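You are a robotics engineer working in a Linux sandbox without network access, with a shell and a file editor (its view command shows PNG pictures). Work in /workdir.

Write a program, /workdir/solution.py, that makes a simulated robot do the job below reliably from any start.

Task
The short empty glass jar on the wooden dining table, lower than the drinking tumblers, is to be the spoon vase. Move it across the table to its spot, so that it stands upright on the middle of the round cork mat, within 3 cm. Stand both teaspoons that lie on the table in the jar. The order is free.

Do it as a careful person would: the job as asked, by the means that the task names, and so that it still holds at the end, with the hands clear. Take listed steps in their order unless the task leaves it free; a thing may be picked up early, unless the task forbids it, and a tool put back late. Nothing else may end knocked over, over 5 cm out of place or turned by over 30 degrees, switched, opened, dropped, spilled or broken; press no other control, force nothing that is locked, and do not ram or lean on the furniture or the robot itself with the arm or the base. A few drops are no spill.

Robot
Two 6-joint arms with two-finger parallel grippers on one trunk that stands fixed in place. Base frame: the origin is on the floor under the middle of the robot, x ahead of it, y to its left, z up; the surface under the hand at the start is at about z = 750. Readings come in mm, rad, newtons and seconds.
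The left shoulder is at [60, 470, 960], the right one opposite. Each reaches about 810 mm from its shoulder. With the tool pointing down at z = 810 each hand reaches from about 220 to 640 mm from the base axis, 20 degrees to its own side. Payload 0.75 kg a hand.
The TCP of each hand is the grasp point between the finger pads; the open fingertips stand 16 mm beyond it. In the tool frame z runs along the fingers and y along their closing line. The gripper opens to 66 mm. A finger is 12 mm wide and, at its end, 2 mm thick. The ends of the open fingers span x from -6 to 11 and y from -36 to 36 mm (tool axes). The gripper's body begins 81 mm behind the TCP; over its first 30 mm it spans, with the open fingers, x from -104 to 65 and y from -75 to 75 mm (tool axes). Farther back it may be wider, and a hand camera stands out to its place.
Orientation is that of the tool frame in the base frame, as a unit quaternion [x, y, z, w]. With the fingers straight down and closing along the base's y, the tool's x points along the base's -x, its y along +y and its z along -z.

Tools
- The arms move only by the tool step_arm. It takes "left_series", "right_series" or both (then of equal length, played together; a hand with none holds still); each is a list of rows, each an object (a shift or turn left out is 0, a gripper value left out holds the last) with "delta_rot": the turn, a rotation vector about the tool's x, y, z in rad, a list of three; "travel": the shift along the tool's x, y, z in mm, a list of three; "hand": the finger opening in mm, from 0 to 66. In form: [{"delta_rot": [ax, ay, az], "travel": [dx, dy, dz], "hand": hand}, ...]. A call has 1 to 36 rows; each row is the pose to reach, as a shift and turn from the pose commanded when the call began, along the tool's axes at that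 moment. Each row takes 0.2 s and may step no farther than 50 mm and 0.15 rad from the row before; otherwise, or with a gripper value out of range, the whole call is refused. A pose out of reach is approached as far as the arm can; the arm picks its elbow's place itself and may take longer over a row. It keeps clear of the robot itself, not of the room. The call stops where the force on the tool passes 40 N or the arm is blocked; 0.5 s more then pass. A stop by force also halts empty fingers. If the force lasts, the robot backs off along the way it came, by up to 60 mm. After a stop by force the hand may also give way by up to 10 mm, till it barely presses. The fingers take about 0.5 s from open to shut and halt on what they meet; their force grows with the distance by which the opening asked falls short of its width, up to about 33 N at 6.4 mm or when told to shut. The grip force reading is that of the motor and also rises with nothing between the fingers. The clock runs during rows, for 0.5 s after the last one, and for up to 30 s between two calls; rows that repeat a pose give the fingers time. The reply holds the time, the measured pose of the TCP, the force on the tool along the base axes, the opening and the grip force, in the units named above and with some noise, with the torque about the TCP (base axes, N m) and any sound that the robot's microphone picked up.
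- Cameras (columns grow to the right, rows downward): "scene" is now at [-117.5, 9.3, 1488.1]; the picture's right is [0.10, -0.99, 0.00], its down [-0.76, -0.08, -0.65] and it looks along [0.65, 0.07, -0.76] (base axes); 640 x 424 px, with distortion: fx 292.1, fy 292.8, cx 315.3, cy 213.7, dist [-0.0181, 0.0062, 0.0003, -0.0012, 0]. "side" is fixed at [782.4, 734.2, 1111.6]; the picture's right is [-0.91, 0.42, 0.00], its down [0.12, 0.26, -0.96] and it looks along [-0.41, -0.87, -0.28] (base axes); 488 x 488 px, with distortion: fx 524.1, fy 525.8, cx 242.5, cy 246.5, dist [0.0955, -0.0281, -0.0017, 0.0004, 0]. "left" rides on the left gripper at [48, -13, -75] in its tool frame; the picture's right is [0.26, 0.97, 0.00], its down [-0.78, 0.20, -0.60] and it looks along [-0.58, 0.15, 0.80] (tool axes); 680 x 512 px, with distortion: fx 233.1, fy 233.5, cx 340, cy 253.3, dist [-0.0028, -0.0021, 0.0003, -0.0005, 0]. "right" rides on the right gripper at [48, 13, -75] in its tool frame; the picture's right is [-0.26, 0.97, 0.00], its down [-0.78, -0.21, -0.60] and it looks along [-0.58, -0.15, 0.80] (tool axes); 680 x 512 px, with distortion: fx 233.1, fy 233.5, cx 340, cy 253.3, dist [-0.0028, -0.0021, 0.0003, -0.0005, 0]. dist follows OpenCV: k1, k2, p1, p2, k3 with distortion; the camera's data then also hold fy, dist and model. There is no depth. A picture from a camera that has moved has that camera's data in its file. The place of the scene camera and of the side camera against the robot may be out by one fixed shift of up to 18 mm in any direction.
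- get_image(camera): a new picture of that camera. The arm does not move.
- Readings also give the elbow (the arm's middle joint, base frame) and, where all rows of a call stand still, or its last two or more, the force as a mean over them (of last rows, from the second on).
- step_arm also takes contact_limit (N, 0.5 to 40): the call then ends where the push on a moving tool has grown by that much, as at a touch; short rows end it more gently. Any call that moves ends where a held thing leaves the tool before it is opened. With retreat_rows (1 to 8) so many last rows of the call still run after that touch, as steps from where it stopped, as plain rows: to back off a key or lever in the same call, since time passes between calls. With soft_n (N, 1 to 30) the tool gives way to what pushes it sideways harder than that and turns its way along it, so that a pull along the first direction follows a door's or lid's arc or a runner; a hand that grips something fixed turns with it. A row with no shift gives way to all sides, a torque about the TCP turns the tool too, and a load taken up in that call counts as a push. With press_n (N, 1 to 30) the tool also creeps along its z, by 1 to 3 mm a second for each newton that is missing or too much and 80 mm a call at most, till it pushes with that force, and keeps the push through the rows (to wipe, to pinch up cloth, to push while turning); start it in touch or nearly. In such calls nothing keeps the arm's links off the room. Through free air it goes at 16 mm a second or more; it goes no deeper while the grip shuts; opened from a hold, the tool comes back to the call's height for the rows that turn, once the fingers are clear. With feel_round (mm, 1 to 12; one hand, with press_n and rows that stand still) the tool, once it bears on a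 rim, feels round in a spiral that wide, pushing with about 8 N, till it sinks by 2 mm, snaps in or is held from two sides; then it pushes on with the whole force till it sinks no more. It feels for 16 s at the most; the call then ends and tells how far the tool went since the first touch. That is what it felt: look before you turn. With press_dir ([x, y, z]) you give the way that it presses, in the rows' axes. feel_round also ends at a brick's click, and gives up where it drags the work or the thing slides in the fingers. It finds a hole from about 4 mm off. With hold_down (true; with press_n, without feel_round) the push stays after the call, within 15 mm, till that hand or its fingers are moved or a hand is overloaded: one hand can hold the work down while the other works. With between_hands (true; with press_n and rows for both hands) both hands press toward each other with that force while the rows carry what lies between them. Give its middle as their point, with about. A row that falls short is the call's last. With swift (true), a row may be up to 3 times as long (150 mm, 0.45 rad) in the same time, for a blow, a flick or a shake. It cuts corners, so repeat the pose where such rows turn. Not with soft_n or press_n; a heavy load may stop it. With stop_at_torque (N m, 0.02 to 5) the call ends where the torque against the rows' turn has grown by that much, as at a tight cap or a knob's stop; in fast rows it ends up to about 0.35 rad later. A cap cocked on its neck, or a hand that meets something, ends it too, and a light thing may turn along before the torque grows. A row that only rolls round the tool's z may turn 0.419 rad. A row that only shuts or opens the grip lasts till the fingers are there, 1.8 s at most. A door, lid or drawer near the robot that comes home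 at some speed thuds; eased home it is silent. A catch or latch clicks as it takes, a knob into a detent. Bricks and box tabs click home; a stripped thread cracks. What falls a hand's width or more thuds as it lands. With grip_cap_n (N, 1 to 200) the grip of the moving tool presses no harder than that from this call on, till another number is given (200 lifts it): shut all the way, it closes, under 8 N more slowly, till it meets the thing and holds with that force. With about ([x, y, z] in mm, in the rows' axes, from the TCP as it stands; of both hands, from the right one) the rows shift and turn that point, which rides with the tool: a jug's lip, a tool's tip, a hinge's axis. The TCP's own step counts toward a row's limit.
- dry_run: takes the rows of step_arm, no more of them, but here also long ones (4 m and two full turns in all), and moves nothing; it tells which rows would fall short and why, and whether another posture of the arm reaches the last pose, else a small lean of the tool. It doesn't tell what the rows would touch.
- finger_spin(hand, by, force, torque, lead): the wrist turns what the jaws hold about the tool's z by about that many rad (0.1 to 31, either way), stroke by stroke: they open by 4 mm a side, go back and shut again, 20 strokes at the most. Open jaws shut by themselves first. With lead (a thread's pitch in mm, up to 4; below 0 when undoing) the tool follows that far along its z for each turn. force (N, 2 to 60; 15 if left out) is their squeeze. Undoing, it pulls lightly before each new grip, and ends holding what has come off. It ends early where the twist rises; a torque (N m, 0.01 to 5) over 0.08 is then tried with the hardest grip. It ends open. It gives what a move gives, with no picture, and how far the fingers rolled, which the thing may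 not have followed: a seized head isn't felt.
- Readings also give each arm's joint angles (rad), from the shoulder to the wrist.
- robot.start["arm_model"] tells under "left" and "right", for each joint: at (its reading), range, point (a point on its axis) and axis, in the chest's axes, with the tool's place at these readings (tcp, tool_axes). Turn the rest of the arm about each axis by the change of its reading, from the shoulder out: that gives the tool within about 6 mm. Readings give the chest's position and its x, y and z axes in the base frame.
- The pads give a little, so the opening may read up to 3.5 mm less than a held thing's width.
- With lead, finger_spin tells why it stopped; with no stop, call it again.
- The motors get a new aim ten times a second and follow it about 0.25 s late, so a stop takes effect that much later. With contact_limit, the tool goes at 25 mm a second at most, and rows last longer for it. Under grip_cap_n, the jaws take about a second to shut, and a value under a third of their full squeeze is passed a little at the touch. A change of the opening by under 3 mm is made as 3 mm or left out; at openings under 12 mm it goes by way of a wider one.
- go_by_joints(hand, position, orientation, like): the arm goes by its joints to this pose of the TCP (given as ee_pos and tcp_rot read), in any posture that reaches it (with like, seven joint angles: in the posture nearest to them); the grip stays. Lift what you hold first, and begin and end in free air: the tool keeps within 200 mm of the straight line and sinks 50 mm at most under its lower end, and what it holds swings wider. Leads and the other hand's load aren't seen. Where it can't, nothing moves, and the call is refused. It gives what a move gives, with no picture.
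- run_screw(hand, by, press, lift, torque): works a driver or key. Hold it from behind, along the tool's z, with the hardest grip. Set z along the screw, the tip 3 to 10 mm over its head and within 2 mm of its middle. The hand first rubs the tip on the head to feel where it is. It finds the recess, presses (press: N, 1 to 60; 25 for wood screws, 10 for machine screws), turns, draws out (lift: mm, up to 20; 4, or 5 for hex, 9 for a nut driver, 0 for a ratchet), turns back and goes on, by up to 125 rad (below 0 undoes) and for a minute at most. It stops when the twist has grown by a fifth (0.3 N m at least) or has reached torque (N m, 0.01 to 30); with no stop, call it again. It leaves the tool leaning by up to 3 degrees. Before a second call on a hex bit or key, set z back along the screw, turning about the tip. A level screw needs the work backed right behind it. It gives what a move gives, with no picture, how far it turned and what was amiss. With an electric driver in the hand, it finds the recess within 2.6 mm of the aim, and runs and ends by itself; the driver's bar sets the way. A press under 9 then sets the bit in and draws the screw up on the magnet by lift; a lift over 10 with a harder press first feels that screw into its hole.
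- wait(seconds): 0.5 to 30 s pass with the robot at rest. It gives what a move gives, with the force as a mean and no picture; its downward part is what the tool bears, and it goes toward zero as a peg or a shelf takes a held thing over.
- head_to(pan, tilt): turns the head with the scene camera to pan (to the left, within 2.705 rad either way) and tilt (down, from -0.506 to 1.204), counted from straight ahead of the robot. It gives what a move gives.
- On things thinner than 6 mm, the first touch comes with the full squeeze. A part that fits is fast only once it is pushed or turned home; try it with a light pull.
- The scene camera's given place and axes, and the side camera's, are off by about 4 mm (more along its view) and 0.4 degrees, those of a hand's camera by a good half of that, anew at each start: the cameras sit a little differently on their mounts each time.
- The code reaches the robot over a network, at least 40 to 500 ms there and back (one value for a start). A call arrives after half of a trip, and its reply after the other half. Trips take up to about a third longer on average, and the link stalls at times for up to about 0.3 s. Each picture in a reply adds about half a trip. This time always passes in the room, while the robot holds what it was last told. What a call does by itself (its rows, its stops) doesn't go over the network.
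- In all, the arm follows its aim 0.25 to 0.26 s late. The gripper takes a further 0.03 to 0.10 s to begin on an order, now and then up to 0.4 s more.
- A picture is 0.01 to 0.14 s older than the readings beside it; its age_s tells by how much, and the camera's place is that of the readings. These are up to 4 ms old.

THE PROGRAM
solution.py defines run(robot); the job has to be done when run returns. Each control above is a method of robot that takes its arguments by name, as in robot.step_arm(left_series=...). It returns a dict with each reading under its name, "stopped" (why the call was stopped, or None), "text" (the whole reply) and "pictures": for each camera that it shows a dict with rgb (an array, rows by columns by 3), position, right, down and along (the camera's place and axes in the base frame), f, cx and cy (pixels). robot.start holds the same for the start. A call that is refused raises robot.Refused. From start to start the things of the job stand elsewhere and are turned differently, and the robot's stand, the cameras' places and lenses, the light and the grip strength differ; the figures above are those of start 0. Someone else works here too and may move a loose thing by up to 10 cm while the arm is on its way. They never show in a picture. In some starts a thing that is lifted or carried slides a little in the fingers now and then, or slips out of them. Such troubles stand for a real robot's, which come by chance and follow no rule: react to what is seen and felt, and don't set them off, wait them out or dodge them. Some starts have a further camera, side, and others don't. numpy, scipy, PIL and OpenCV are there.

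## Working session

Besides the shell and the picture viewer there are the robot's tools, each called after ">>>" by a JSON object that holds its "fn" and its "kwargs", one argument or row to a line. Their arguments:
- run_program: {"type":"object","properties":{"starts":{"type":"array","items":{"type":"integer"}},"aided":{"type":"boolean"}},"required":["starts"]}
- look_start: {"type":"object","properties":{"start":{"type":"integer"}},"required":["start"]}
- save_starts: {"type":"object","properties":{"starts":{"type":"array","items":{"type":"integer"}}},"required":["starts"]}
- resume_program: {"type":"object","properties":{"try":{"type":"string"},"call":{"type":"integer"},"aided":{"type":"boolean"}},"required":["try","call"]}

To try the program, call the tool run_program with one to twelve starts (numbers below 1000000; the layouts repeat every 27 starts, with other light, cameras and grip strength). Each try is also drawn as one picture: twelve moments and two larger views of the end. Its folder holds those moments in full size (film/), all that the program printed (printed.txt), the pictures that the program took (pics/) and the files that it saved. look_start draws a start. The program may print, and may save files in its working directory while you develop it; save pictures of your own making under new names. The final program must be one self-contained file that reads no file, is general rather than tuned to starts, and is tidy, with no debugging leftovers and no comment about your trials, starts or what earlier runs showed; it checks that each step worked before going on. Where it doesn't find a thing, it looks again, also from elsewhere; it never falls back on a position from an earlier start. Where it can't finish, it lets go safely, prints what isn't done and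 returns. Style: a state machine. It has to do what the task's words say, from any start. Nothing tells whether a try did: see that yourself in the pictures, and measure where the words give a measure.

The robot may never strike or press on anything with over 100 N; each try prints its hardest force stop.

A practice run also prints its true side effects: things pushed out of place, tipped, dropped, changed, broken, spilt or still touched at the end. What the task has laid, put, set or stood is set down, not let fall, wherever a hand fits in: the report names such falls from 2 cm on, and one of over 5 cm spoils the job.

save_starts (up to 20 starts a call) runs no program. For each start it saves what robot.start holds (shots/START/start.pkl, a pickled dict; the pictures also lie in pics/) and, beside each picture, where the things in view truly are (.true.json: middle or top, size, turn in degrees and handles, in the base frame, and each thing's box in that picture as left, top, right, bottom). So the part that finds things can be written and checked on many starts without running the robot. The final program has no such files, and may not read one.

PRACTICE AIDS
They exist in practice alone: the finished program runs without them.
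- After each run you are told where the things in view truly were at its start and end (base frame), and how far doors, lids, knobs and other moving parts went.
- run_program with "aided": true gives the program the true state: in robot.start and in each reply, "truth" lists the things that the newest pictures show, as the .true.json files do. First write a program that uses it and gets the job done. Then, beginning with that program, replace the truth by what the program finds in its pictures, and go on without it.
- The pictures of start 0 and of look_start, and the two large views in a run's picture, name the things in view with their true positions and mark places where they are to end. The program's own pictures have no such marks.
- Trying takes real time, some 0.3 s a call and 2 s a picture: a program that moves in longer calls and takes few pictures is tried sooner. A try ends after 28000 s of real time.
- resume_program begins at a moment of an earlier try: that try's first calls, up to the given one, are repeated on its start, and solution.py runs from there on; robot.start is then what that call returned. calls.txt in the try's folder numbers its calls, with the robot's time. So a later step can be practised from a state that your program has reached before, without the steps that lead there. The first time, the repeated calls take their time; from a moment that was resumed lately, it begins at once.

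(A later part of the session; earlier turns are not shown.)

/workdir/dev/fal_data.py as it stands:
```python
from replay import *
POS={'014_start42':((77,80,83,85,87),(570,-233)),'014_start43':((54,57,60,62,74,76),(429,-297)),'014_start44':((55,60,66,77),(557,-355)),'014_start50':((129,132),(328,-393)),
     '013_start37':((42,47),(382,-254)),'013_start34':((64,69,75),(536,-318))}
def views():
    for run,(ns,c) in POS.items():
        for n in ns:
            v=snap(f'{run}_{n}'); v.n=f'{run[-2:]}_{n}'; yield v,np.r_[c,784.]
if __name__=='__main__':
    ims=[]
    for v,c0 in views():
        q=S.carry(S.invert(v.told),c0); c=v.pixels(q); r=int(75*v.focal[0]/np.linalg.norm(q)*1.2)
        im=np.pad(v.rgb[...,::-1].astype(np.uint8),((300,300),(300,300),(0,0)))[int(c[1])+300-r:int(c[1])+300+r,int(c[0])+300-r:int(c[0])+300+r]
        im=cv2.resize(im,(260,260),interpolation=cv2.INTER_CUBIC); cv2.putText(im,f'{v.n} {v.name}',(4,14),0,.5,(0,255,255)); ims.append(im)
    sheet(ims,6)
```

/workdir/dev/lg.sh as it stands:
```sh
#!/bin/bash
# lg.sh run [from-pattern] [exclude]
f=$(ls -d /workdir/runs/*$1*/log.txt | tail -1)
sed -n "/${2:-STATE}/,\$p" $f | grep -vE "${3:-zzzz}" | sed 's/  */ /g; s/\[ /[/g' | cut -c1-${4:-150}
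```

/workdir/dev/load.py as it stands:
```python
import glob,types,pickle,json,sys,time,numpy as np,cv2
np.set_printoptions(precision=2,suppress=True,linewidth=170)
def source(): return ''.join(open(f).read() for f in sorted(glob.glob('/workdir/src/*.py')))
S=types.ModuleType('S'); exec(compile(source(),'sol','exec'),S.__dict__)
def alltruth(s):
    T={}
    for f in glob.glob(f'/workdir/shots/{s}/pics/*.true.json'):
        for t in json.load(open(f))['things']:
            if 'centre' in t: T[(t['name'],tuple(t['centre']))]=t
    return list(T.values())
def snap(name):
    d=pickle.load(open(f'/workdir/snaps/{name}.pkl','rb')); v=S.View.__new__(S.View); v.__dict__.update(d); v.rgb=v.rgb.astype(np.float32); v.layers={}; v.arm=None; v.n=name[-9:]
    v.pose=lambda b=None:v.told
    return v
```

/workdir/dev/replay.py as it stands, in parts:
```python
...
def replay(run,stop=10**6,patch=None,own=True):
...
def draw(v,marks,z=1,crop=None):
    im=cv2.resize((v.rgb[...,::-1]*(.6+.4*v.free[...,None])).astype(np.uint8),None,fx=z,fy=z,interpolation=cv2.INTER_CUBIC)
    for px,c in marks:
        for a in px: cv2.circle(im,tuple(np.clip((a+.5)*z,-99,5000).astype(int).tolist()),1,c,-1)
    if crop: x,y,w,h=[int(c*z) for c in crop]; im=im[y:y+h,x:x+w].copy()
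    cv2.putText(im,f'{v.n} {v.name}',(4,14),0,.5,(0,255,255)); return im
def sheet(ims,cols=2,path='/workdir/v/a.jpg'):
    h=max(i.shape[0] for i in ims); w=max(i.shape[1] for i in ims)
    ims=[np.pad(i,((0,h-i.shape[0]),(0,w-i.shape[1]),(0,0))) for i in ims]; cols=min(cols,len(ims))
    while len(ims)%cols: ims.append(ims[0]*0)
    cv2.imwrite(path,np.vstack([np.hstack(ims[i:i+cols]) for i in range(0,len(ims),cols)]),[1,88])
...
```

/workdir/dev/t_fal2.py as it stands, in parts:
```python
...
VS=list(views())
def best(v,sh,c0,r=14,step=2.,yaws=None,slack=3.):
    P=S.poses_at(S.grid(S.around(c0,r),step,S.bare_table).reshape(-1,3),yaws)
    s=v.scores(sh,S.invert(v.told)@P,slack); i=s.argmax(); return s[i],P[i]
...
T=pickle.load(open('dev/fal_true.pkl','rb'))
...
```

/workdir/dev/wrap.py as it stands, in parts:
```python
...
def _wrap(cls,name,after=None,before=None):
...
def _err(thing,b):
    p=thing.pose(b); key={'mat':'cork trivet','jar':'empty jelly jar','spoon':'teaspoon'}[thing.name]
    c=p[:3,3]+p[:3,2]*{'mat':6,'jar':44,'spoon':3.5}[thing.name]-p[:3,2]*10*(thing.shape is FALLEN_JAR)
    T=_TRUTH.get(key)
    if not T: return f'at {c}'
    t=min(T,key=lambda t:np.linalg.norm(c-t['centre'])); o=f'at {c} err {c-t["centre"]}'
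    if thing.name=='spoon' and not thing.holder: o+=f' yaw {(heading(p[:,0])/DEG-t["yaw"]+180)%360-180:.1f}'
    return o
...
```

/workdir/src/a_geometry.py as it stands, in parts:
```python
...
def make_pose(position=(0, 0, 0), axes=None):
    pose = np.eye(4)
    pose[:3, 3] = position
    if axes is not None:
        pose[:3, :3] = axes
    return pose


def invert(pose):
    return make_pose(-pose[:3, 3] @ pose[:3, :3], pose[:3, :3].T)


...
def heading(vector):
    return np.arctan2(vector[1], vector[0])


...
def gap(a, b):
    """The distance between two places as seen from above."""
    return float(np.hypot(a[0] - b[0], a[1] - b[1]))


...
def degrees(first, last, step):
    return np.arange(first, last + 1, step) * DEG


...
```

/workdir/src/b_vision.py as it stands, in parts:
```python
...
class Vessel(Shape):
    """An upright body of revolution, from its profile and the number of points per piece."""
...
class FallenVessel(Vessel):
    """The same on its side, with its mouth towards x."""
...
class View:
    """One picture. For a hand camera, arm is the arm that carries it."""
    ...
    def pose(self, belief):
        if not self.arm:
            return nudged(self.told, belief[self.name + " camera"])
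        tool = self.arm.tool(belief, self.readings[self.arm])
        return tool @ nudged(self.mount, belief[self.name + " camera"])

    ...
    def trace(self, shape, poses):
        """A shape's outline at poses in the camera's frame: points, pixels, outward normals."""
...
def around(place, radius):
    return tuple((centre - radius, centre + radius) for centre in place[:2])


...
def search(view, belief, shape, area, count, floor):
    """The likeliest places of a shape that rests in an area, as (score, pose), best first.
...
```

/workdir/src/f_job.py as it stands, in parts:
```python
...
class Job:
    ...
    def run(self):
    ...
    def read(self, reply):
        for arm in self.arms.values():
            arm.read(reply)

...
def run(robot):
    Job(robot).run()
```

View /workdir/v/a.jpg

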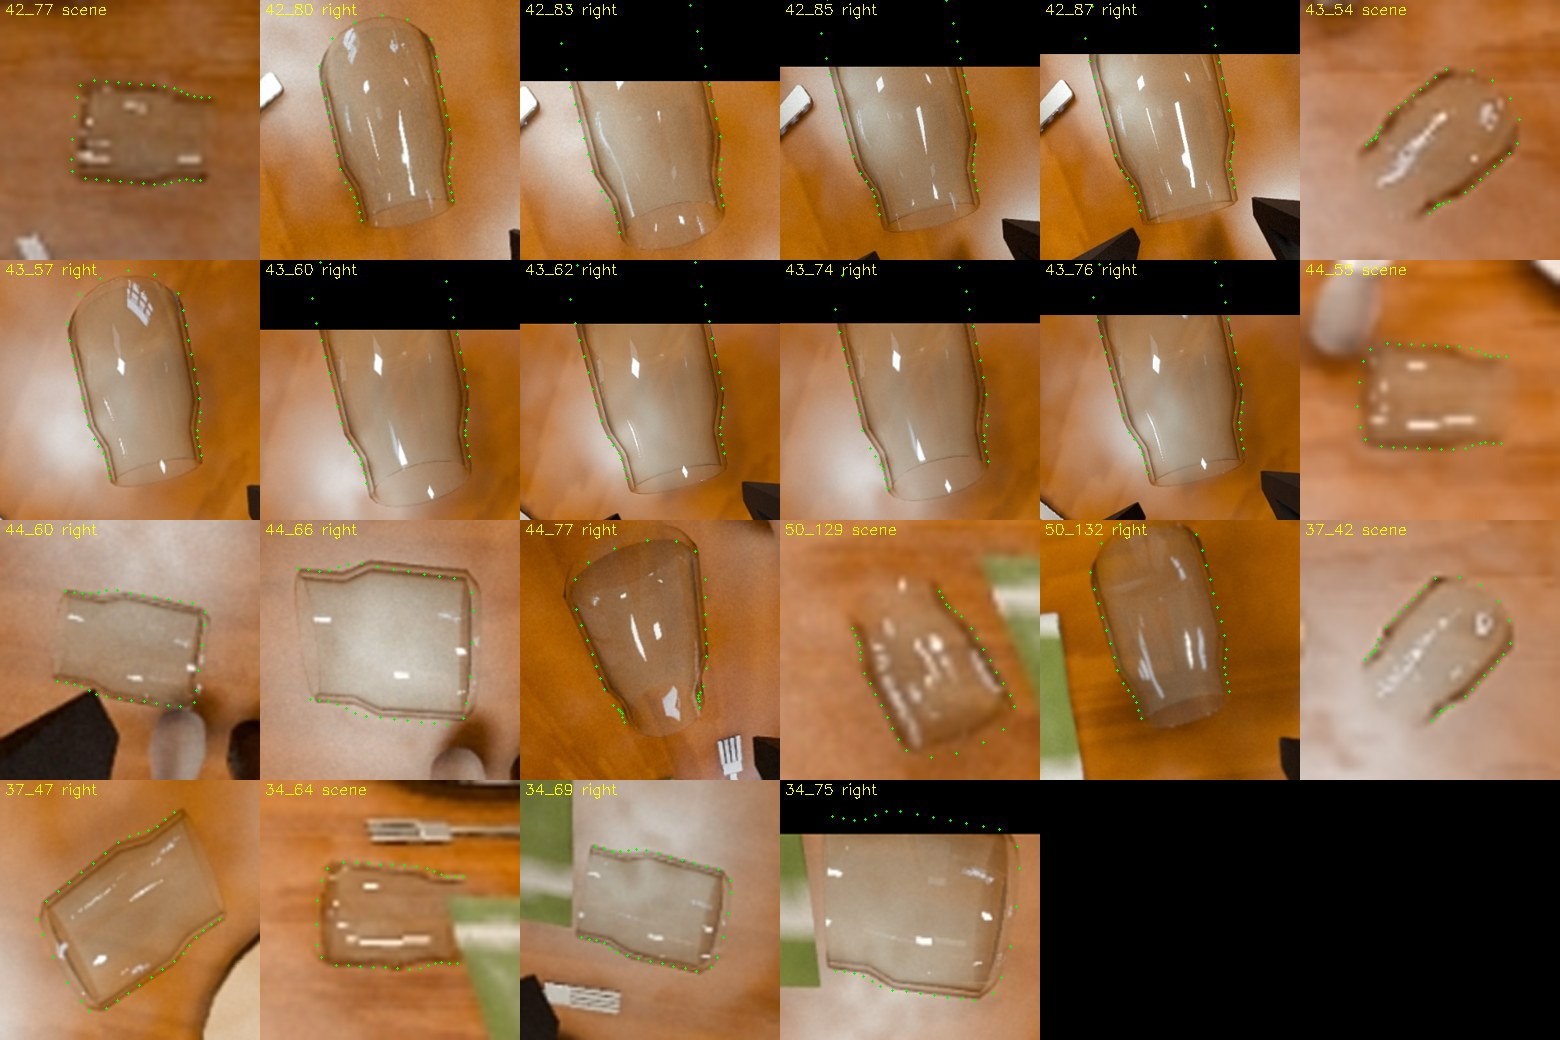

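```bash
cd /workdir && cat > dev/t_fal3.py <<'E'
from t_fal2 import *
from multiprocessing import Pool
def mk(f,ce=.1,counts=(3,7,3,3)):
    sh=S.FallenVessel(S.JAR_PROFILE,counts,ce); sh.contrast=f; return sh
L=lambda s:s[...,0]; G=lambda s:s[...,1]
VAR={'now':mk(lambda s:np.maximum(-L(s),.3*L(s))),
 'max g1':mk(lambda s:np.maximum(-L(s),G(s))),
 'sum g1':mk(lambda s:-L(s)+G(s)),
 'sum g1.5':mk(lambda s:-L(s)+1.5*G(s)),
 'sum g1 .05':mk(lambda s:-L(s)+G(s),.05),
 'maxsum':mk(lambda s:np.maximum(-L(s),0)+np.maximum(G(s),0)),
 }
if len(sys.argv)>1: VAR=eval(sys.argv[1])
def one(k):
    sh=VAR[k]; out=[]
    for v,c0 in VS:
        p=T[v.n]; F=S.search(v,None,sh,S.around(c0,100),3,S.bare_table)
        ok=lambda q:S.gap(q[:,3],p[:,3])<9 and q[:3,0]@p[:3,0]>.97
        t=max([s for s,q in F if ok(q)],default=0); f=max([s for s,q in F if not ok(q) and S.gap(q[:,3],p[:,3])>30],default=0)
        out.append((best(v,sh,p[:,3],4,2,S.heading(p[:,0])+S.degrees(-2,2,2))[0],t,f,ok(F[0][1])))
    return np.array(out)
with Pool(2) as P: R=P.map(one,list(VAR))
print(' '*12+''.join(f'{k:>17}' for k in VAR))
for i,(v,_) in enumerate(VS): print(f'{v.n:7}{v.name:5}'+''.join(f'  {r[i,0]:.2f} {r[i,1]:.2f} {r[i,2]:.2f}'.replace('0.','.').rjust(16)+(' ' if r[i,3] else '!') for r in R))
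print(' '*12+''.join(f'  {r[:,0].mean():.2f} {r[:,1].mean():.2f} {r[:,2].mean():.2f}'.replace('0.','.').rjust(16)+' ' for r in R))
E
time python3 dev/t_fal3.py
```

```text
                          now           max g1           sum g1         sum g1.5       sum g1 .05           maxsum
42_77  scene     .60 .59 .33      .60 .60 .34      .72 .73 .00      .75 .76 .00      .82 .83 .27      .67 .67 .00 
42_80  right     .60 .43 .29!     .61 .61 .39      .49 .38 .27      .39 .44 .38      .57 .00 .36!     .66 .62 .39 
42_83  right     .64 .55 .39      .59 .55 .42      .25 .00 .32!     .17 .00 .40!     .32 .40 .39!     .62 .57 .42 
42_85  right     .60 .00 .40!     .59 .61 .44      .37 .37 .40!     .32 .40 .42!     .42 .42 .42      .63 .65 .44 
42_87  right     .54 .51 .48      .60 .59 .42      .43 .42 .40      .36 .41 .42!     .50 .00 .43!     .60 .60 .44 
43_54  scene     .71 .70 .34      .77 .77 .39      .77 .74 .00      .72 .69 .32      .85 .83 .00      .78 .77 .38 
43_57  right     .63 .60 .29      .61 .60 .45      .21 .00 .25!     .28 .00 .35!     .28 .00 .34!     .65 .65 .45 
43_60  right     .65 .61 .27      .60 .58 .36      .39 .00 .28!     .26 .00 .36!     .43 .00 .39!     .62 .64 .38 
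43_62  right     .58 .54 .37      .55 .56 .37      .34 .39 .26      .26 .00 .33!     .40 .47 .36      .62 .00 .36!
43_74  right     .64 .63 .26      .59 .59 .38      .28 .00 .34!     .19 .00 .35!     .35 .00 .39!     .64 .63 .38 
43_76  right     .64 .00 .37!     .59 .44 .34!     .36 .38 .26      .26 .00 .32!     .43 .48 .36      .70 .47 .36!
44_55  scene     .44 .44 .49!     .53 .53 .46      .56 .56 .40      .58 .58 .48      .65 .64 .51      .58 .58 .50 
44_60  right     .44 .44 .54!     .49 .46 .46!     .19 .00 .39!     .11 .31 .43!     .26 .00 .43!     .48 .47 .50!
44_66  right     .45 .41 .45!     .43 .42 .40      .21 .00 .33!     .24 .00 .32!     .31 .00 .34!     .43 .42 .43!
44_77  right     .38 .45 .31      .58 .55 .00      .61 .56 .42      .67 .64 .42      .68 .62 .45      .59 .58 .42 
50_129 scene     .61 .57 .48      .67 .66 .44      .73 .70 .00      .69 .70 .41      .81 .79 .32      .73 .71 .44 
50_132 right     .26 .00 .31!     .64 .64 .38      .58 .58 .27      .68 .68 .36      .68 .67 .34      .63 .63 .38 
37_42  scene     .74 .72 .27      .73 .71 .33      .46 .46 .28      .00 .00 .29!     .61 .60 .39      .75 .72 .34 
37_47  right     .40 .47 .28      .54 .50 .32      .49 .49 .27      .44 .44 .34      .61 .60 .36      .57 .54 .33 
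34_64  scene     .56 .59 .53      .63 .62 .54      .75 .75 .28      .75 .77 .39      .82 .82 .36      .67 .70 .54 
34_69  right     .67 .67 .52      .66 .58 .53      .27 .00 .25!     .13 .29 .29!     .36 .00 .35!     .65 .65 .53 
34_75  right     .48 .47 .38      .47 .46 .40      .27 .00 .37!     .22 .00 .35!     .37 .00 .43!     .48 .46 .42 
                 .56 .47 .38      .60 .57 .39      .44 .34 .27      .38 .32 .35      .52 .37 .36      .63 .58 .40 
real	0m46.341s
user	1m28.185s
sys	0m2.977s
```

```bash
cd /workdir && sed -i 's/G=lambda s:s\[...,1\]/G=lambda s:s[...,1]; C=lambda s:s[...,2]; P0=lambda x:np.maximum(x,0)/' dev/t_fal3.py && time python3 dev/t_fal3.py "{'d+2c':mk(lambda s:P0(-L(s))+2*P0(C(s))),'d+3c':mk(lambda s:P0(-L(s))+3*P0(C(s))),'d+2c signed':mk(lambda s:P0(-L(s))+2*C(s)),'-l+2c':mk(lambda s:-L(s)+2*C(s)),'-l+3c':mk(lambda s:-L(s)+3*C(s)),'-.5l+3c':mk(lambda s:-.5*L(s)+3*C(s))}"
```

```text
                         d+2c             d+3c      d+2c signed            -l+2c            -l+3c          -.5l+3c
42_77  scene     .64 .64 .36      .62 .64 .40      .62 .62 .33      .71 .71 .00      .67 .67 .00      .55 .56 .37 
42_80  right     .63 .61 .33      .63 .60 .37      .58 .54 .31      .61 .57 .22      .53 .53 .26      .30 .00 .31!
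42_83  right     .62 .56 .41      .60 .56 .42      .53 .50 .38      .58 .53 .32      .47 .00 .34!     .17 .00 .37!
42_85  right     .62 .63 .44      .62 .63 .44      .58 .58 .43      .60 .60 .40      .52 .52 .42      .26 .00 .37!
42_87  right     .59 .58 .47      .60 .60 .46      .56 .54 .43      .58 .57 .40      .50 .50 .41      .28 .37 .39!
43_54  scene     .77 .76 .39      .76 .75 .42      .69 .68 .00      .73 .72 .00      .57 .58 .00      .33 .37 .31 
43_57  right     .67 .66 .39      .67 .67 .46      .49 .48 .36      .60 .58 .27      .38 .38 .23      .30 .00 .31!
43_60  right     .64 .64 .34      .63 .64 .37      .49 .49 .32      .59 .56 .24      .46 .46 .27      .23 .00 .32!
43_62  right     .60 .56 .33      .59 .57 .38      .49 .00 .32!     .57 .52 .00      .45 .43 .31      .29 .00 .33!
43_74  right     .64 .64 .35      .63 .63 .39      .50 .48 .33      .58 .55 .24      .37 .00 .33!     .23 .00 .31!
43_76  right     .67 .68 .32      .67 .69 .39      .55 .44 .33      .62 .57 .24      .43 .43 .30      .25 .00 .35!
44_55  scene     .56 .56 .49      .57 .58 .49      .55 .55 .39      .56 .55 .35      .58 .58 .31      .57 .57 .00 
44_60  right     .52 .52 .52      .55 .55 .48      .44 .45 .45      .41 .41 .39      .43 .43 .45!     .29 .42 .47!
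44_66  right     .46 .45 .43      .48 .46 .41      .40 .39 .35      .44 .42 .26      .33 .00 .32!     .22 .00 .32!
44_77  right     .56 .58 .00      .60 .62 .00      .57 .59 .38      .57 .55 .36      .64 .61 .35      .46 .51 .37 
50_129 scene     .69 .66 .49      .68 .67 .51      .64 .61 .50      .68 .66 .44      .63 .64 .46      .55 .57 .47 
50_132 right     .60 .59 .31      .69 .68 .32      .61 .60 .29      .58 .56 .29      .69 .67 .30      .68 .67 .30 
37_42  scene     .78 .75 .31      .76 .74 .32      .66 .65 .27      .73 .72 .00      .59 .58 .27      .00 .00 .24!
37_47  right     .57 .54 .27      .60 .55 .28      .51 .50 .25      .54 .51 .18      .49 .48 .22      .28 .00 .24!
34_64  scene     .61 .61 .62!     .61 .61 .62!     .60 .61 .60      .69 .69 .61      .67 .68 .62      .60 .61 .56 
34_69  right     .68 .68 .55      .67 .68 .55      .60 .61 .42      .65 .65 .42      .52 .53 .44      .22 .29 .39!
34_75  right     .49 .47 .48!     .48 .47 .49!     .40 .39 .48!     .42 .42 .48!     .39 .39 .49!     .33 .34 .48!
                 .62 .61 .39      .62 .62 .41      .55 .51 .36      .59 .57 .28      .51 .46 .32      .34 .24 .35 
real	0m50.034s
user	1m35.814s
sys	0m3.124s
```

```bash
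cd /workdir && grep -n "CARRY_HEIGHT" src_v3/*.py | head; ls dev; time python3 dev/t_fal3.py "{'-l+2c .06':mk(lambda s:-L(s)+2*C(s),.06),'-l+1.5c .06':mk(lambda s:-L(s)+1.5*C(s),.06),'-l+1.5c .1':mk(lambda s:-L(s)+1.5*C(s)),'sat .06':mk(lambda s:-L(s)+2*C(s)*(np.abs(C(s))<.2),.06),'foot2 .06':mk(lambda s:-L(s)+2*C(s),.06,(2,7,3,3)),'foot5 .06':mk(lambda s:-L(s)+2*C(s),.06,(5,7,3,3))}"
```

```text
src_v3/e_plans.py:8:CARRY_HEIGHT = 32.0
src_v3/f_job.py:224:        route = [np.r_[place[:2], TABLE_Z + CARRY_HEIGHT] for place in jar_route(start, goal, self.bystanders)]
src_v3/f_job.py:445:        arm.settle(shifted(down, (CARRY_HEIGHT - MAT_HEIGHT) * UP), tolerance=6)
base.py
build.py
cam.py
data.py
ed.py
errmodel.py
fal_data.py
fal_true.pkl
fing.py
fit0.py
kin.py
lay.py
lg.sh
load.py
mkposes.py
pics.py
poses.pkl
prof.py
refused.py
replay.py
snap.py
t_by.py
t_crop.py
t_fal2.py
t_fal3.py
t_fallen.py
t_fp.py
t_fric.py
t_held.py
t_mat.py
t_plan.py
t_plan2.py
t_plan3.py
t_scene.py
t_sp.py
t_sp2.py
t_stand.py
wrap.py
                    -l+2c .06      -l+1.5c .06       -l+1.5c .1          sat .06        foot2 .06        foot5 .06
42_77  scene     .80 .80 .00      .78 .77 .31      .68 .69 .24      .80 .80 .00      .81 .80 .27      .80 .80 .00 
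42_80  right     .71 .66 .25      .72 .67 .29      .62 .59 .28      .71 .66 .25      .73 .70 .27      .72 .66 .25 
42_83  right     .66 .62 .36      .68 .63 .36      .61 .55 .33      .66 .62 .34      .68 .62 .37      .52 .53 .35 
42_85  right     .67 .67 .42      .67 .68 .42      .61 .63 .39      .67 .67 .41      .69 .69 .43      .55 .56 .33 
42_87  right     .65 .65 .43      .66 .66 .42      .58 .50 .39      .65 .65 .42      .65 .65 .44      .56 .56 .38 
43_54  scene     .83 .81 .00      .83 .82 .32      .76 .74 .27      .83 .81 .00      .83 .81 .00      .80 .80 .00 
43_57  right     .71 .70 .31      .76 .74 .33      .65 .63 .28      .71 .70 .31      .74 .73 .33      .72 .70 .26 
43_60  right     .69 .66 .29      .71 .69 .26      .63 .61 .25      .69 .66 .26      .71 .68 .29      .55 .53 .25 
43_62  right     .68 .59 .00      .72 .60 .29      .61 .54 .26      .68 .59 .00      .68 .61 .00      .59 .54 .00 
43_74  right     .69 .62 .26      .72 .66 .26      .63 .59 .25      .69 .62 .26      .69 .64 .27      .63 .59 .26 
43_76  right     .75 .68 .32      .78 .72 .32      .68 .62 .24      .75 .68 .32      .75 .70 .33      .62 .59 .32 
44_55  scene     .65 .65 .40      .63 .62 .39      .54 .54 .33      .65 .65 .40      .66 .65 .38      .63 .63 .43 
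44_60  right     .46 .46 .42      .42 .42 .41      .38 .38 .36      .46 .46 .40      .44 .46 .41      .48 .48 .42 
44_66  right     .55 .52 .32      .53 .49 .34      .44 .41 .27      .55 .52 .32      .54 .50 .30      .54 .52 .32 
44_77  right     .66 .63 .41      .60 .59 .41      .52 .52 .35      .66 .63 .41      .66 .63 .43      .68 .66 .37 
50_129 scene     .76 .74 .48      .76 .74 .47      .68 .66 .42      .76 .74 .49      .77 .77 .51      .75 .74 .43 
50_132 right     .68 .67 .32      .59 .58 .31      .49 .48 .28      .68 .67 .32      .69 .66 .33      .68 .68 .32 
37_42  scene     .83 .82 .26      .84 .83 .00      .76 .74 .19      .83 .82 .26      .83 .82 .33      .79 .79 .00 
37_47  right     .65 .62 .20      .64 .63 .18      .53 .52 .16      .65 .62 .21      .66 .64 .20      .62 .59 .20 
34_64  scene     .78 .77 .66      .76 .76 .64      .68 .68 .59      .78 .77 .65      .78 .77 .67      .77 .77 .61 
34_69  right     .76 .76 .48      .78 .78 .56      .67 .66 .52      .76 .76 .61      .77 .77 .47      .69 .71 .51 
34_75  right     .48 .48 .50!     .50 .49 .49      .45 .44 .47!     .48 .48 .50!     .47 .46 .50!     .48 .47 .51!
                 .69 .66 .32      .68 .66 .35      .60 .58 .32      .69 .66 .33      .69 .67 .34      .64 .63 .30 
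real	0m45.571s
user	1m27.086s
sys	0m2.478s
```

```bash
cd /workdir && cat > dev/mk_up.py <<'E'
from replay import *
from multiprocessing import Pool
import os
def one(run):
    got={}
    def patch(M):
        def searched(r,v,b,shape,area,n,fl):
            if shape is M.JAR and n>1 and v.n not in got and v.truth.get('empty jelly jar'):
                t=v.truth['empty jelly jar'][0]['centre']
                if min(abs(t[2]-794),abs(t[2]-806))<1.5:
                    got[v.n]=dict(name=v.name,rgb=v.rgb.astype(np.uint8),free=(v.free>.5),focal=v.focal,centre=v.centre,distortion=v.distortion,told=v.pose(b),true=np.array(t,float),n=f'{run[-2:]}_{v.n}')
        M._wrap(None,'search',searched)
    import io,contextlib
    with contextlib.redirect_stdout(io.StringIO()): replay(run,10**6,patch)
    return list(got.values())
runs=[os.path.basename(d) for d in sorted(glob.glob('/workdir/runs/01[234]*'))]
with Pool(2,maxtasksperchild=1) as P: R=sum(P.map(one,runs,1),[])
pickle.dump(R,open('/workdir/dev/up.pkl','wb')); print(len(R))
E
time python3 dev/mk_up.py
```

```text
Still running in the background as job /tmp/bash_jobs.1000/95836a1febc1 (pid 6264).
```

```bash
cd /workdir && for r in 34 37 38; do echo == $r; grep -B9 -A9 -m1 "slipped" runs/013_start$r/log.txt | sed 's/  */ /g; s/\[ /[/g' | cut -c1-150; grep -m2 "plan the jar" runs/013_start$r/log.txt; done; ls runs/013_start34
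```

```text
== 34
  63.7 #22   plan the jar right cost 6.9 [45, 66, 563] [  -6   16  104   51   58 -100]
  73.1 #25   plan the jar right cost 6.3 [45, 66, 564] [  -6   16  104   51   58 -100]
== 37
  65.2 #21   plan the jar right cost 1.3 [24, 43, 446] [ -2 -10 122  21  54 -59]
  73.4 #24   plan the jar right cost 1.1 [24, 43, 449] [ -2 -10 121  21  54 -59]
== 38
  63.4 #21   plan the jar right cost 1.3 [31, 28, 621] [  6  12  98  19  38 -30]
  71.2 #24   plan the jar right cost 1.0 [31, 28, 620] [  6  12  99  19  38 -30]
calls.txt
film
film.png
log.pkl
log.txt
pics
printed.txt
solution.py
```

```bash
cd /workdir && cat /tmp/bash_jobs.1000/95836a1febc1/stdout /tmp/bash_jobs.1000/95836a1febc1/stderr; ps aux | grep mk_up | head; for r in 34 37 38; do echo == $r; dev/lg.sh 013_start$r "STATE carry_jar" "zzz" 150 | head -24; done
```

```text
agent     6527  0.0  0.0   4320  2656 ?        S    20:29   0:00 grep mk_up
== 34
 125.3 #55 STATE carry_jar
 126.7 #56 move r [632 -288 866] miss [3.8 -0.5 8.3] rot0.9 lag [4 53 21 0 -5 12] w56.4
 127.6 #57 move r [636 -288 874] miss [-0.4 -0.5 0.6] rot0.5 lag [4 56 14 13 -2 -3] w56.4
 130.8 #58 STOPPED stopped in row 11 (right hand): the held thing left the tool; the commanded pose is now the measured one
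 130.8 #58 SETBACK the right arm stopped in row 11 (right hand): the held thing left the tool; the commanded pose is now the measured one
 130.8 #58 STATE let_go
 133.9 #60 grip right 66.0 65.8
 135.2 #61 move r [486 -219 917] miss [-2.2 0.5 -7.8] rot1.4 lag [-8 21 -1 -19 -12 18] w65.8
 137.0 #62 move r [452 -222 987] miss [1.6 -0.3 -6.3] rot0.7 lag [-5 20 0 -16 -9 13] w65.8
 137.0 #62 STATE survey
 142.5 #63 swing right [251.9 -656.2 1002. ] dq [-15 -14 6 41 -5 -31] w65.8
 142.5 #64 search scene mat 0.89@481,115 0.16@449,83 0.16@449,83
 142.5 #64 track scene mat True q1.00 v1.00 at [481.1 115.1 755.9] err [-1.9 2.1 -0.1] 
 142.5 #64 search scene jar 0.15@529,-197 0.14@491,-239 0.14@491,-239
 142.5 #64 search scene jar 0.43@590,-116 0.38@245,-368 0.37@264,-228
 142.5 #64 plan a place to look from right cost 0.8 [48, 20] [49 21 69 -3 71 1]
 149.1 #65 swing right [411.9 -74.4 1042.4] dq [14 -13 -4 -34 -1 24] w65.8
 149.1 #66 search right jar 0.34@616,-121 0.34@462,-198 0.33@302,87
 155.3 #67 swing right [253.2 -657.4 1004. ] dq [-8 -16 1 32 -7 -16] w65.8
 155.3 #67 plan a place to look from right cost 0.6 [28, 10] [28 -6 100 -3 77 1]
 159.1 #68 swing right [378.5 -306.6 1054.5] dq [-1 -16 -5 -20 -6 6] w65.8
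 159.1 #69 search right jar 0.47@599,-101 0.36@300,-224 0.35@550,-142
 163.1 #70 swing right [252.1 -658.9 1002.7] dq [-15 -9 -1 32 -4 -20] w65.8
 163.1 #70 plan a place to look from left cost 0.6 [-28, 10] [29 -7 101 -2 75 0]
== 37
 85.9 #34 STATE carry_jar
 87.4 #35 move r [446 -382 872] miss [3. 0.7 2.7] rot0.9 lag [2 36 14 -4 6 -2] w56.3
 90.4 #36 STOPPED stopped in row 9 (right hand): the held thing left the tool; the commanded pose is now the measured one
 90.4 #36 SETBACK the right arm stopped in row 9 (right hand): the held thing left the tool; the commanded pose is now the measured one
 90.4 #36 STATE let_go
 93.8 #38 grip right 66.0 65.8
 95.3 #39 move r [435 -272 915] miss [-0.4 -0. -5.5] rot0.5 lag [4 22 9 -2 2 5] w65.8
 97.4 #40 move r [421 -286 993] miss [0.6 1.3 -5.4] rot0.7 lag [-1 19 14 10 -1 -8] w65.8
 97.4 #40 STATE survey
 101.5 #41 swing right [248.3 -661.6 1002.7] dq [-19 -12 4 12 -7 -13] w65.8
 101.5 #42 search scene mat 0.62@430,-102 0.30@420,-110 0.30@420,-110
 101.5 #42 track scene mat True q0.82 v1.00 at [427.9 -101.6 755.8] err [3.9 1.4 -0.2] 
 101.5 #42 search scene jar 0.20@417,-286 0.20@417,-286 0.20@417,-286
 101.5 #42 search scene jar 0.65@660,565 0.58@391,566 0.47@644,-320
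 101.5 #42 plan a place to look from right cost 0.8 [48, 20] [48 21 69 0 72 -5]
 108.9 #43 swing right [410. -72.6 1042.9] dq [17 -13 -5 -28 0 24] w65.8
 108.9 #44 search right jar 0.22@345,-44 0.19@365,-86 0.19@561,76
 115.6 #45 swing right [250.3 -657.3 1006.1] dq [-11 -26 4 26 -2 -18] w65.8
 115.6 #45 plan a place to look from right cost 0.6 [28, 10] [27 -7 101 0 78 -5]
 119.4 #46 swing right [376. -305.1 1052.5] dq [4 -15 0 -16 -4 12] w65.8
 119.4 #47 search right jar 0.40@637,-327 0.29@611,-346 0.27@641,-360
 123.8 #48 swing right [251.7 -658.7 1003. ] dq [-11 -10 -1 26 -2 -18] w65.8
 123.8 #48 plan a place to look from left cost 0.6 [-28, 10] [28 -7 101 1 76 0]
 127.7 #49 swing left [373.1 300.7 1047.9] dq [3 -7 5 13 -2 2] w66.1
== 38
 83.0 #34 STATE carry_jar
 84.4 #35 move r [618 -346 871] miss [1.4 1.7 4. ] rot0.7 lag [0 49 13 0 2 -1] w56.2
 85.6 #36 STOPPED stopped in row 1 (right hand): the held thing left the tool; the commanded pose is now the measured one
 85.6 #36 SETBACK the right arm stopped in row 1 (right hand): the held thing left the tool; the commanded pose is now the measured one
 85.6 #36 STATE let_go
 88.9 #38 grip right 66.0 65.8
 90.3 #39 move r [609 -350 914] miss [-1.8 0.5 -11.9] rot1.0 lag [3 25 -7 -4 3 1] w65.8
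 92.2 #40 move r [589 -361 997] miss [0.3 0.9 -11.4] rot1.4 lag [4 21 13 -4 -7 1] w65.8
 92.2 #40 STATE survey
 96.5 #41 swing right [248.3 -660.3 1009.5] dq [-20 -30 -2 20 2 -16] w65.8
 96.5 #42 search scene mat 0.88@542,-67 0.17@534,-75 0.17@534,-75
 96.5 #42 track scene mat True q1.00 v1.00 at [542.2 -67.1 755.9] err [-8.8 -6.1 -0.1] 
 96.5 #42 search scene jar 0.44@611,-331 0.28@637,-344 0.17@605,-356
 96.5 #42 search scene jar 0.48@727,-223 0.44@609,-331 0.39@755,-230
 96.5 #42 plan a place to look from right cost 0.8 [48, 20] [48 20 69 2 67 2]
 103.6 #43 swing right [409.6 -74.2 1041.4] dq [24 -16 6 -50 -5 33] w65.8
 103.6 #44 search right jar 0.22@470,10 0.20@443,-17 0.19@492,25
 110.0 #45 swing right [251.7 -657.1 1008.2] dq [-22 -31 1 47 -4 -36] w65.8
 110.0 #45 plan a place to look from right cost 0.6 [28, 10] [28 -7 101 2 72 2]
 113.9 #46 swing right [374. -303.9 1055.1] dq [21 -25 3 -36 -5 30] w65.8
 113.9 #47 search right jar 0.63@616,-339 0.32@532,-127 0.24@485,-73
 113.9 #47 track right jar True q0.91 v0.68 at [618.3 -341.3 794. ] err [-13.7 -10.3 0. ] 
 118.3 #48 swing right [250.6 -658. 1005.6] dq [-19 -22 2 35 -2 -26] w65.8
 118.3 #48 search scene shaker 0.78@732,-275 0.74@739,-219 0.49@820,-240
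```

```bash
cd /workdir && kill -- -$(cat /tmp/bash_jobs.1000/95836a1febc1/pid); python3 - <<'E'
s=open('dev/mk_up.py').read()
s=s[:s.index("runs=[")]+"pickle.dump(one(sys.argv[1]),open(f'/workdir/dev/up/{sys.argv[1]}.pkl','wb'))\n"
open('dev/mk_up.py','w').write(s)
E
mkdir -p dev/up; (ls runs | grep -E '^01[234]' | xargs -P2 -n1 timeout 400 python3 dev/mk_up.py >/tmp/up.log 2>&1 &) ; cat > solution.py <<'E'
from PIL import Image
def run(robot):
    for k in range(3):
        r=robot.get_image(camera="right"); print(r.get("t"), r.get("right_grip_width"), r["text"][-200:])
        r=robot.get_image(camera="scene")
E
sed -n 56,62p runs/013_start34/calls.txt | cut -c1-200
```

```text
56 126.7 s step_arm
57 127.6 s step_arm
58 130.8 s step_arm
59 132.3 s wait
60 133.9 s step_arm
61 135.2 s step_arm
62 137.0 s step_arm
```

>>> {"fn": "resume_program", "kwargs": {
  "try": "013_start34",
  "call": 58,
  "aided": true
}}

```text
start 34: the program ran to its end; ended at 133 s after 6 calls; force stops 0; side effects: jar h tipped; picture: runs/015_start34/film.png
truly, at the start (base frame, mm): empty jelly jar middle [566.0, -284.0, 794.0], turned -95.0 degrees; cork trivet middle [483.0, 113.0, 756.0], turned 101.0 degrees; teaspoon middle [467.0, 323.0, 753.0], turned -92.0 degrees; teaspoon middle [471.0, -163.0, 753.0], turned -17.0 degrees; salt shaker middle [613.0, -170.0, 792.0], turned 90.0 degrees; pepper shaker middle [613.0, -110.0, 792.0], turned 90.0 degrees; napkin middle [510.0, -450.0, 752.0], its own corners [[586.0, -527.0, 751.0], [587.0, -520.0, 752.0], [581.0, -522.0, 753.0], [580.0, -523.0, 754.0]], 26% lying open
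truly, at the end (base frame, mm): empty jelly jar middle [536.0, -318.0, 784.0], turned -8.0 degrees; cork trivet middle [483.0, 113.0, 756.0], turned 101.0 degrees; teaspoon middle [467.0, 323.0, 753.0], turned -92.0 degrees; teaspoon middle [471.0, -163.0, 753.0], turned -17.0 degrees; salt shaker middle [613.0, -170.0, 792.0], turned 90.0 degrees; pepper shaker middle [613.0, -110.0, 792.0], turned 90.0 degrees; napkin middle [510.0, -450.0, 752.0], its own corners [[586.0, -527.0, 751.0], [587.0, -520.0, 752.0], [581.0, -522.0, 753.0], [580.0, -523.0, 754.0]], 26% lying open; fork middle [650.0, -430.0, 752.0], turned 90.0 degrees; supper plate middle [800.0, -430.0, 761.0], turned 90.0 degrees; tumbler middle [930.0, -270.0, 808.0], turned 90.0 degrees
None None taken
None None taken
None None taken
```

```bash
cd /workdir && ls runs/015_start34/pics | head; python3 - <<'E'
import cv2,glob,numpy as np
f=sorted(glob.glob('/workdir/runs/015_start34/pics/*.png'))
ims=[cv2.resize(cv2.imread(x),(520,380)) for x in f[-6:]]
cv2.imwrite('/workdir/v/a.jpg',np.vstack([np.hstack(ims[0::2]),np.hstack(ims[1::2])]))
E
```

```text
078_right.json
078_right.png
079_scene.json
079_scene.png
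080_right.json
080_right.png
081_scene.json
081_scene.png
082_right.json
082_right.png
```

View /workdir/v/a.jpg

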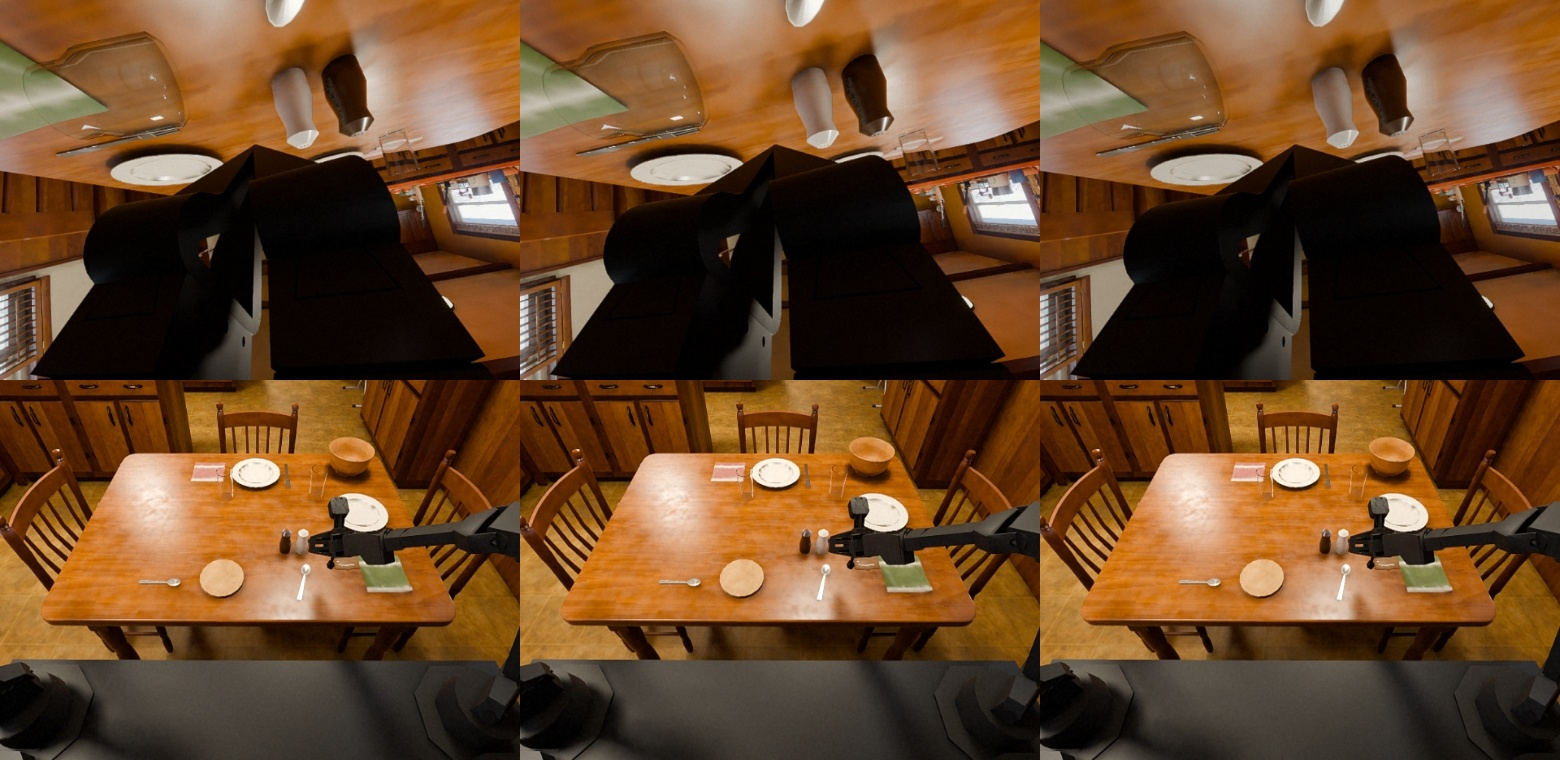

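```bash
cd /workdir && cat dev/ed.py; cat > dev/t_up.py <<'E'
from replay import *
def ups():
    for f in sorted(glob.glob('/workdir/dev/up/*.pkl')):
        for d in pickle.load(open(f,'rb')):
            v=S.View.__new__(S.View); v.__dict__.update(d); v.rgb=v.rgb.astype(np.float32); v.free=v.free.astype(np.float32); v.layers={}; v.arm=None; v.pose=lambda b=None,v=v:v.told; v.n=f[-15:-12]+'_'+v.n
            yield v
def mk(f,ce=.1,counts=(5,8,2,2)):
    sh=S.Vessel(S.JAR_PROFILE,counts,ce); sh.contrast=f; return sh
L=lambda s:s[...,0]; G=lambda s:s[...,1]; C=lambda s:s[...,2]; P0=lambda x:np.maximum(x,0)
if __name__=='__main__':
    VAR=eval(sys.argv[1]); R=[]; N=[]
    for v in ups():
        row=[]
        for sh in VAR.values():
            F=S.search(v,None,sh,S.around(v.true,110),3,lambda x,y:np.full(np.shape(x),750+12.*(v.true[2]>800)))
            row.append((max([s for s,q in F if S.gap(q[:,3],v.true)<24],default=0),max([s for s,q in F if S.gap(q[:,3],v.true)>24],default=0)))
        R.append(row); N.append(v.n+' '+v.name)
    R=np.array(R); pickle.dump((N,R),open('/tmp/up_res.pkl','wb'))
    for name,m in (('scene',np.array(['scene' in n for n in N])),('hand',np.array(['scene' not in n for n in N]))):
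        print(name,m.sum())
        for i,k in enumerate(VAR):
            r=R[m,i]; print(f'{k:14} true',np.percentile(r[:,0],[0,3,10,50]),'false',np.percentile(r[:,1],[50,90,97,100]),'margin',np.percentile(r[:,0]-r[:,1],[0,3,10,50]))
    for j in np.argsort(R[:,:,0].min(1))[:16]: print(N[j],R[j].ravel())
E
sleep 420; ls dev/up | wc -l; cat /tmp/up.log
```

```text
def sub(p,*pairs):
    p='/workdir/'+p; s=open(p).read()
    for a,b in pairs:
        assert s.count(a)==1,(p,a,s.count(a))
        s=s.replace(a,b)
    open(p,'w').write(s)
def cut(p,a,b,new):
    p='/workdir/'+p; s=open(p).read(); i=s.index(a); k=s.index(b,i); open(p,'w').write(s[:i]+new+s[k:])
18
xargs: timeout: terminated by signal 9
```

```bash
cd /workdir && free -m | head -2; du -sh dev/up; ls dev/up; time python3 dev/t_up.py "{'now':S.JAR,'-l+2c .1':mk(lambda s:-L(s)+2*C(s)),'-l+2c .06':mk(lambda s:-L(s)+2*C(s),.06),'-l+1c .07':mk(lambda s:-L(s)+C(s),.07),'d+2c':mk(lambda s:P0(-L(s))+2*P0(C(s)))}"
```

```text
               total        used        free      shared  buff/cache   available
Mem:            3984         314        3720          13         147        3670
363M	dev/up
012_start27.pkl
012_start29.pkl
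012_start30.pkl
012_start33.pkl
012_start46.pkl
012_start47.pkl
013_start28.pkl
013_start31.pkl
013_start32.pkl
013_start34.pkl
013_start35.pkl
013_start36.pkl
013_start37.pkl
013_start38.pkl
013_start39.pkl
013_start40.pkl
013_start41.pkl
014_start42.pkl
scene 79
now            true [0.44 0.5  0.6  0.71] false [0.31 0.42 0.47 0.49] margin [-0.04  0.07  0.25  0.4 ]
-l+2c .1       true [0.32 0.5  0.62 0.67] false [0.27 0.37 0.42 0.48] margin [0.13 0.22 0.29 0.39]
-l+2c .06      true [0.35 0.57 0.71 0.76] false [0.31 0.42 0.49 0.55] margin [0.13 0.23 0.31 0.44]
-l+1c .07      true [0.41 0.49 0.68 0.76] false [0.28 0.39 0.42 0.55] margin [0.12 0.2  0.28 0.48]
d+2c           true [0.5  0.57 0.63 0.69] false [0.37 0.45 0.5  0.52] margin [0.04 0.08 0.22 0.33]
hand 211
now            true [0.   0.43 0.58 0.65] false [0.26 0.32 0.34 0.37] margin [-0.14  0.2   0.29  0.4 ]
-l+2c .1       true [0.   0.35 0.47 0.55] false [0.2  0.26 0.31 0.34] margin [-0.13  0.14  0.23  0.36]
-l+2c .06      true [0.   0.4  0.54 0.65] false [0.23 0.32 0.37 0.4 ] margin [-0.15  0.16  0.26  0.41]
-l+1c .07      true [0.   0.36 0.55 0.68] false [0.22 0.28 0.31 0.37] margin [-0.25  0.08  0.29  0.46]
d+2c           true [0.   0.46 0.58 0.66] false [0.32 0.38 0.41 0.43] margin [-0.2   0.18  0.23  0.34]
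014_42_25 right [0.4  0.31 0.35 0.22 0.4  0.26 0.   0.25 0.46 0.34]
014_42_122 right [0.   0.14 0.   0.13 0.   0.15 0.   0.13 0.   0.2 ]
014_42_39 right [0.41 0.32 0.32 0.19 0.37 0.23 0.21 0.25 0.43 0.33]
014_42_32 right [0.4  0.31 0.34 0.2  0.39 0.22 0.23 0.28 0.44 0.35]
012_46_61 left [0.55 0.31 0.3  0.2  0.39 0.23 0.35 0.3  0.58 0.36]
012_46_95 left [0.62 0.34 0.32 0.29 0.4  0.33 0.37 0.29 0.64 0.39]
013_34_39 scene [0.61 0.32 0.32 0.19 0.35 0.22 0.41 0.2  0.62 0.39]
013_35_24 right [0.61 0.37 0.34 0.18 0.4  0.22 0.33 0.29 0.66 0.35]
012_46_130 left [0.59 0.28 0.35 0.25 0.41 0.31 0.36 0.28 0.6  0.42]
013_34_34 scene [0.6  0.33 0.36 0.18 0.4  0.21 0.45 0.25 0.63 0.39]
013_35_27 right [0.63 0.28 0.37 0.18 0.42 0.22 0.38 0.22 0.66 0.38]
013_34_42 right [0.45 0.22 0.37 0.13 0.43 0.17 0.46 0.16 0.45 0.26]
013_41_27 right [0.62 0.26 0.38 0.26 0.46 0.33 0.53 0.25 0.62 0.34]
013_36_29 right [0.4  0.2  0.38 0.16 0.41 0.21 0.41 0.17 0.4  0.21]
013_34_37 right [0.42 0.22 0.39 0.16 0.45 0.18 0.46 0.17 0.48 0.27]
012_46_118 left [0.61 0.23 0.39 0.24 0.47 0.27 0.44 0.21 0.65 0.31]
real	1m5.997s
user	1m6.778s
sys	0m5.402s
```

```bash
cd /workdir && cat > /tmp/x.py <<'E'
import sys; sys.path.insert(0,'/workdir/dev')
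from t_up import *
N,R=pickle.load(open('/tmp/up_res.pkl','rb')); low=[N[j].split()[0] for j in np.argsort(R[:,0,0])[:12]]; ims=[]
for v in ups():
    if v.n in low:
        j=[n.split()[0] for n in N].index(v.n); p=S.make_pose(v.true-(0,0,44)); px=v.trace(S.JAR,(S.invert(v.told)@p)[None])[1][0]
        v.n+=f' {R[j,0,0]:.2f}'; im=draw(v,[(px,(0,255,0))],.6 if v.name!='scene' else 3,None if v.name!='scene' else (px[:,0].mean()-60,px[:,1].mean()-50,130,100)); ims.append(im)
sheet(ims,4)
E
python3 /tmp/x.py
```

```text
(no output)
```

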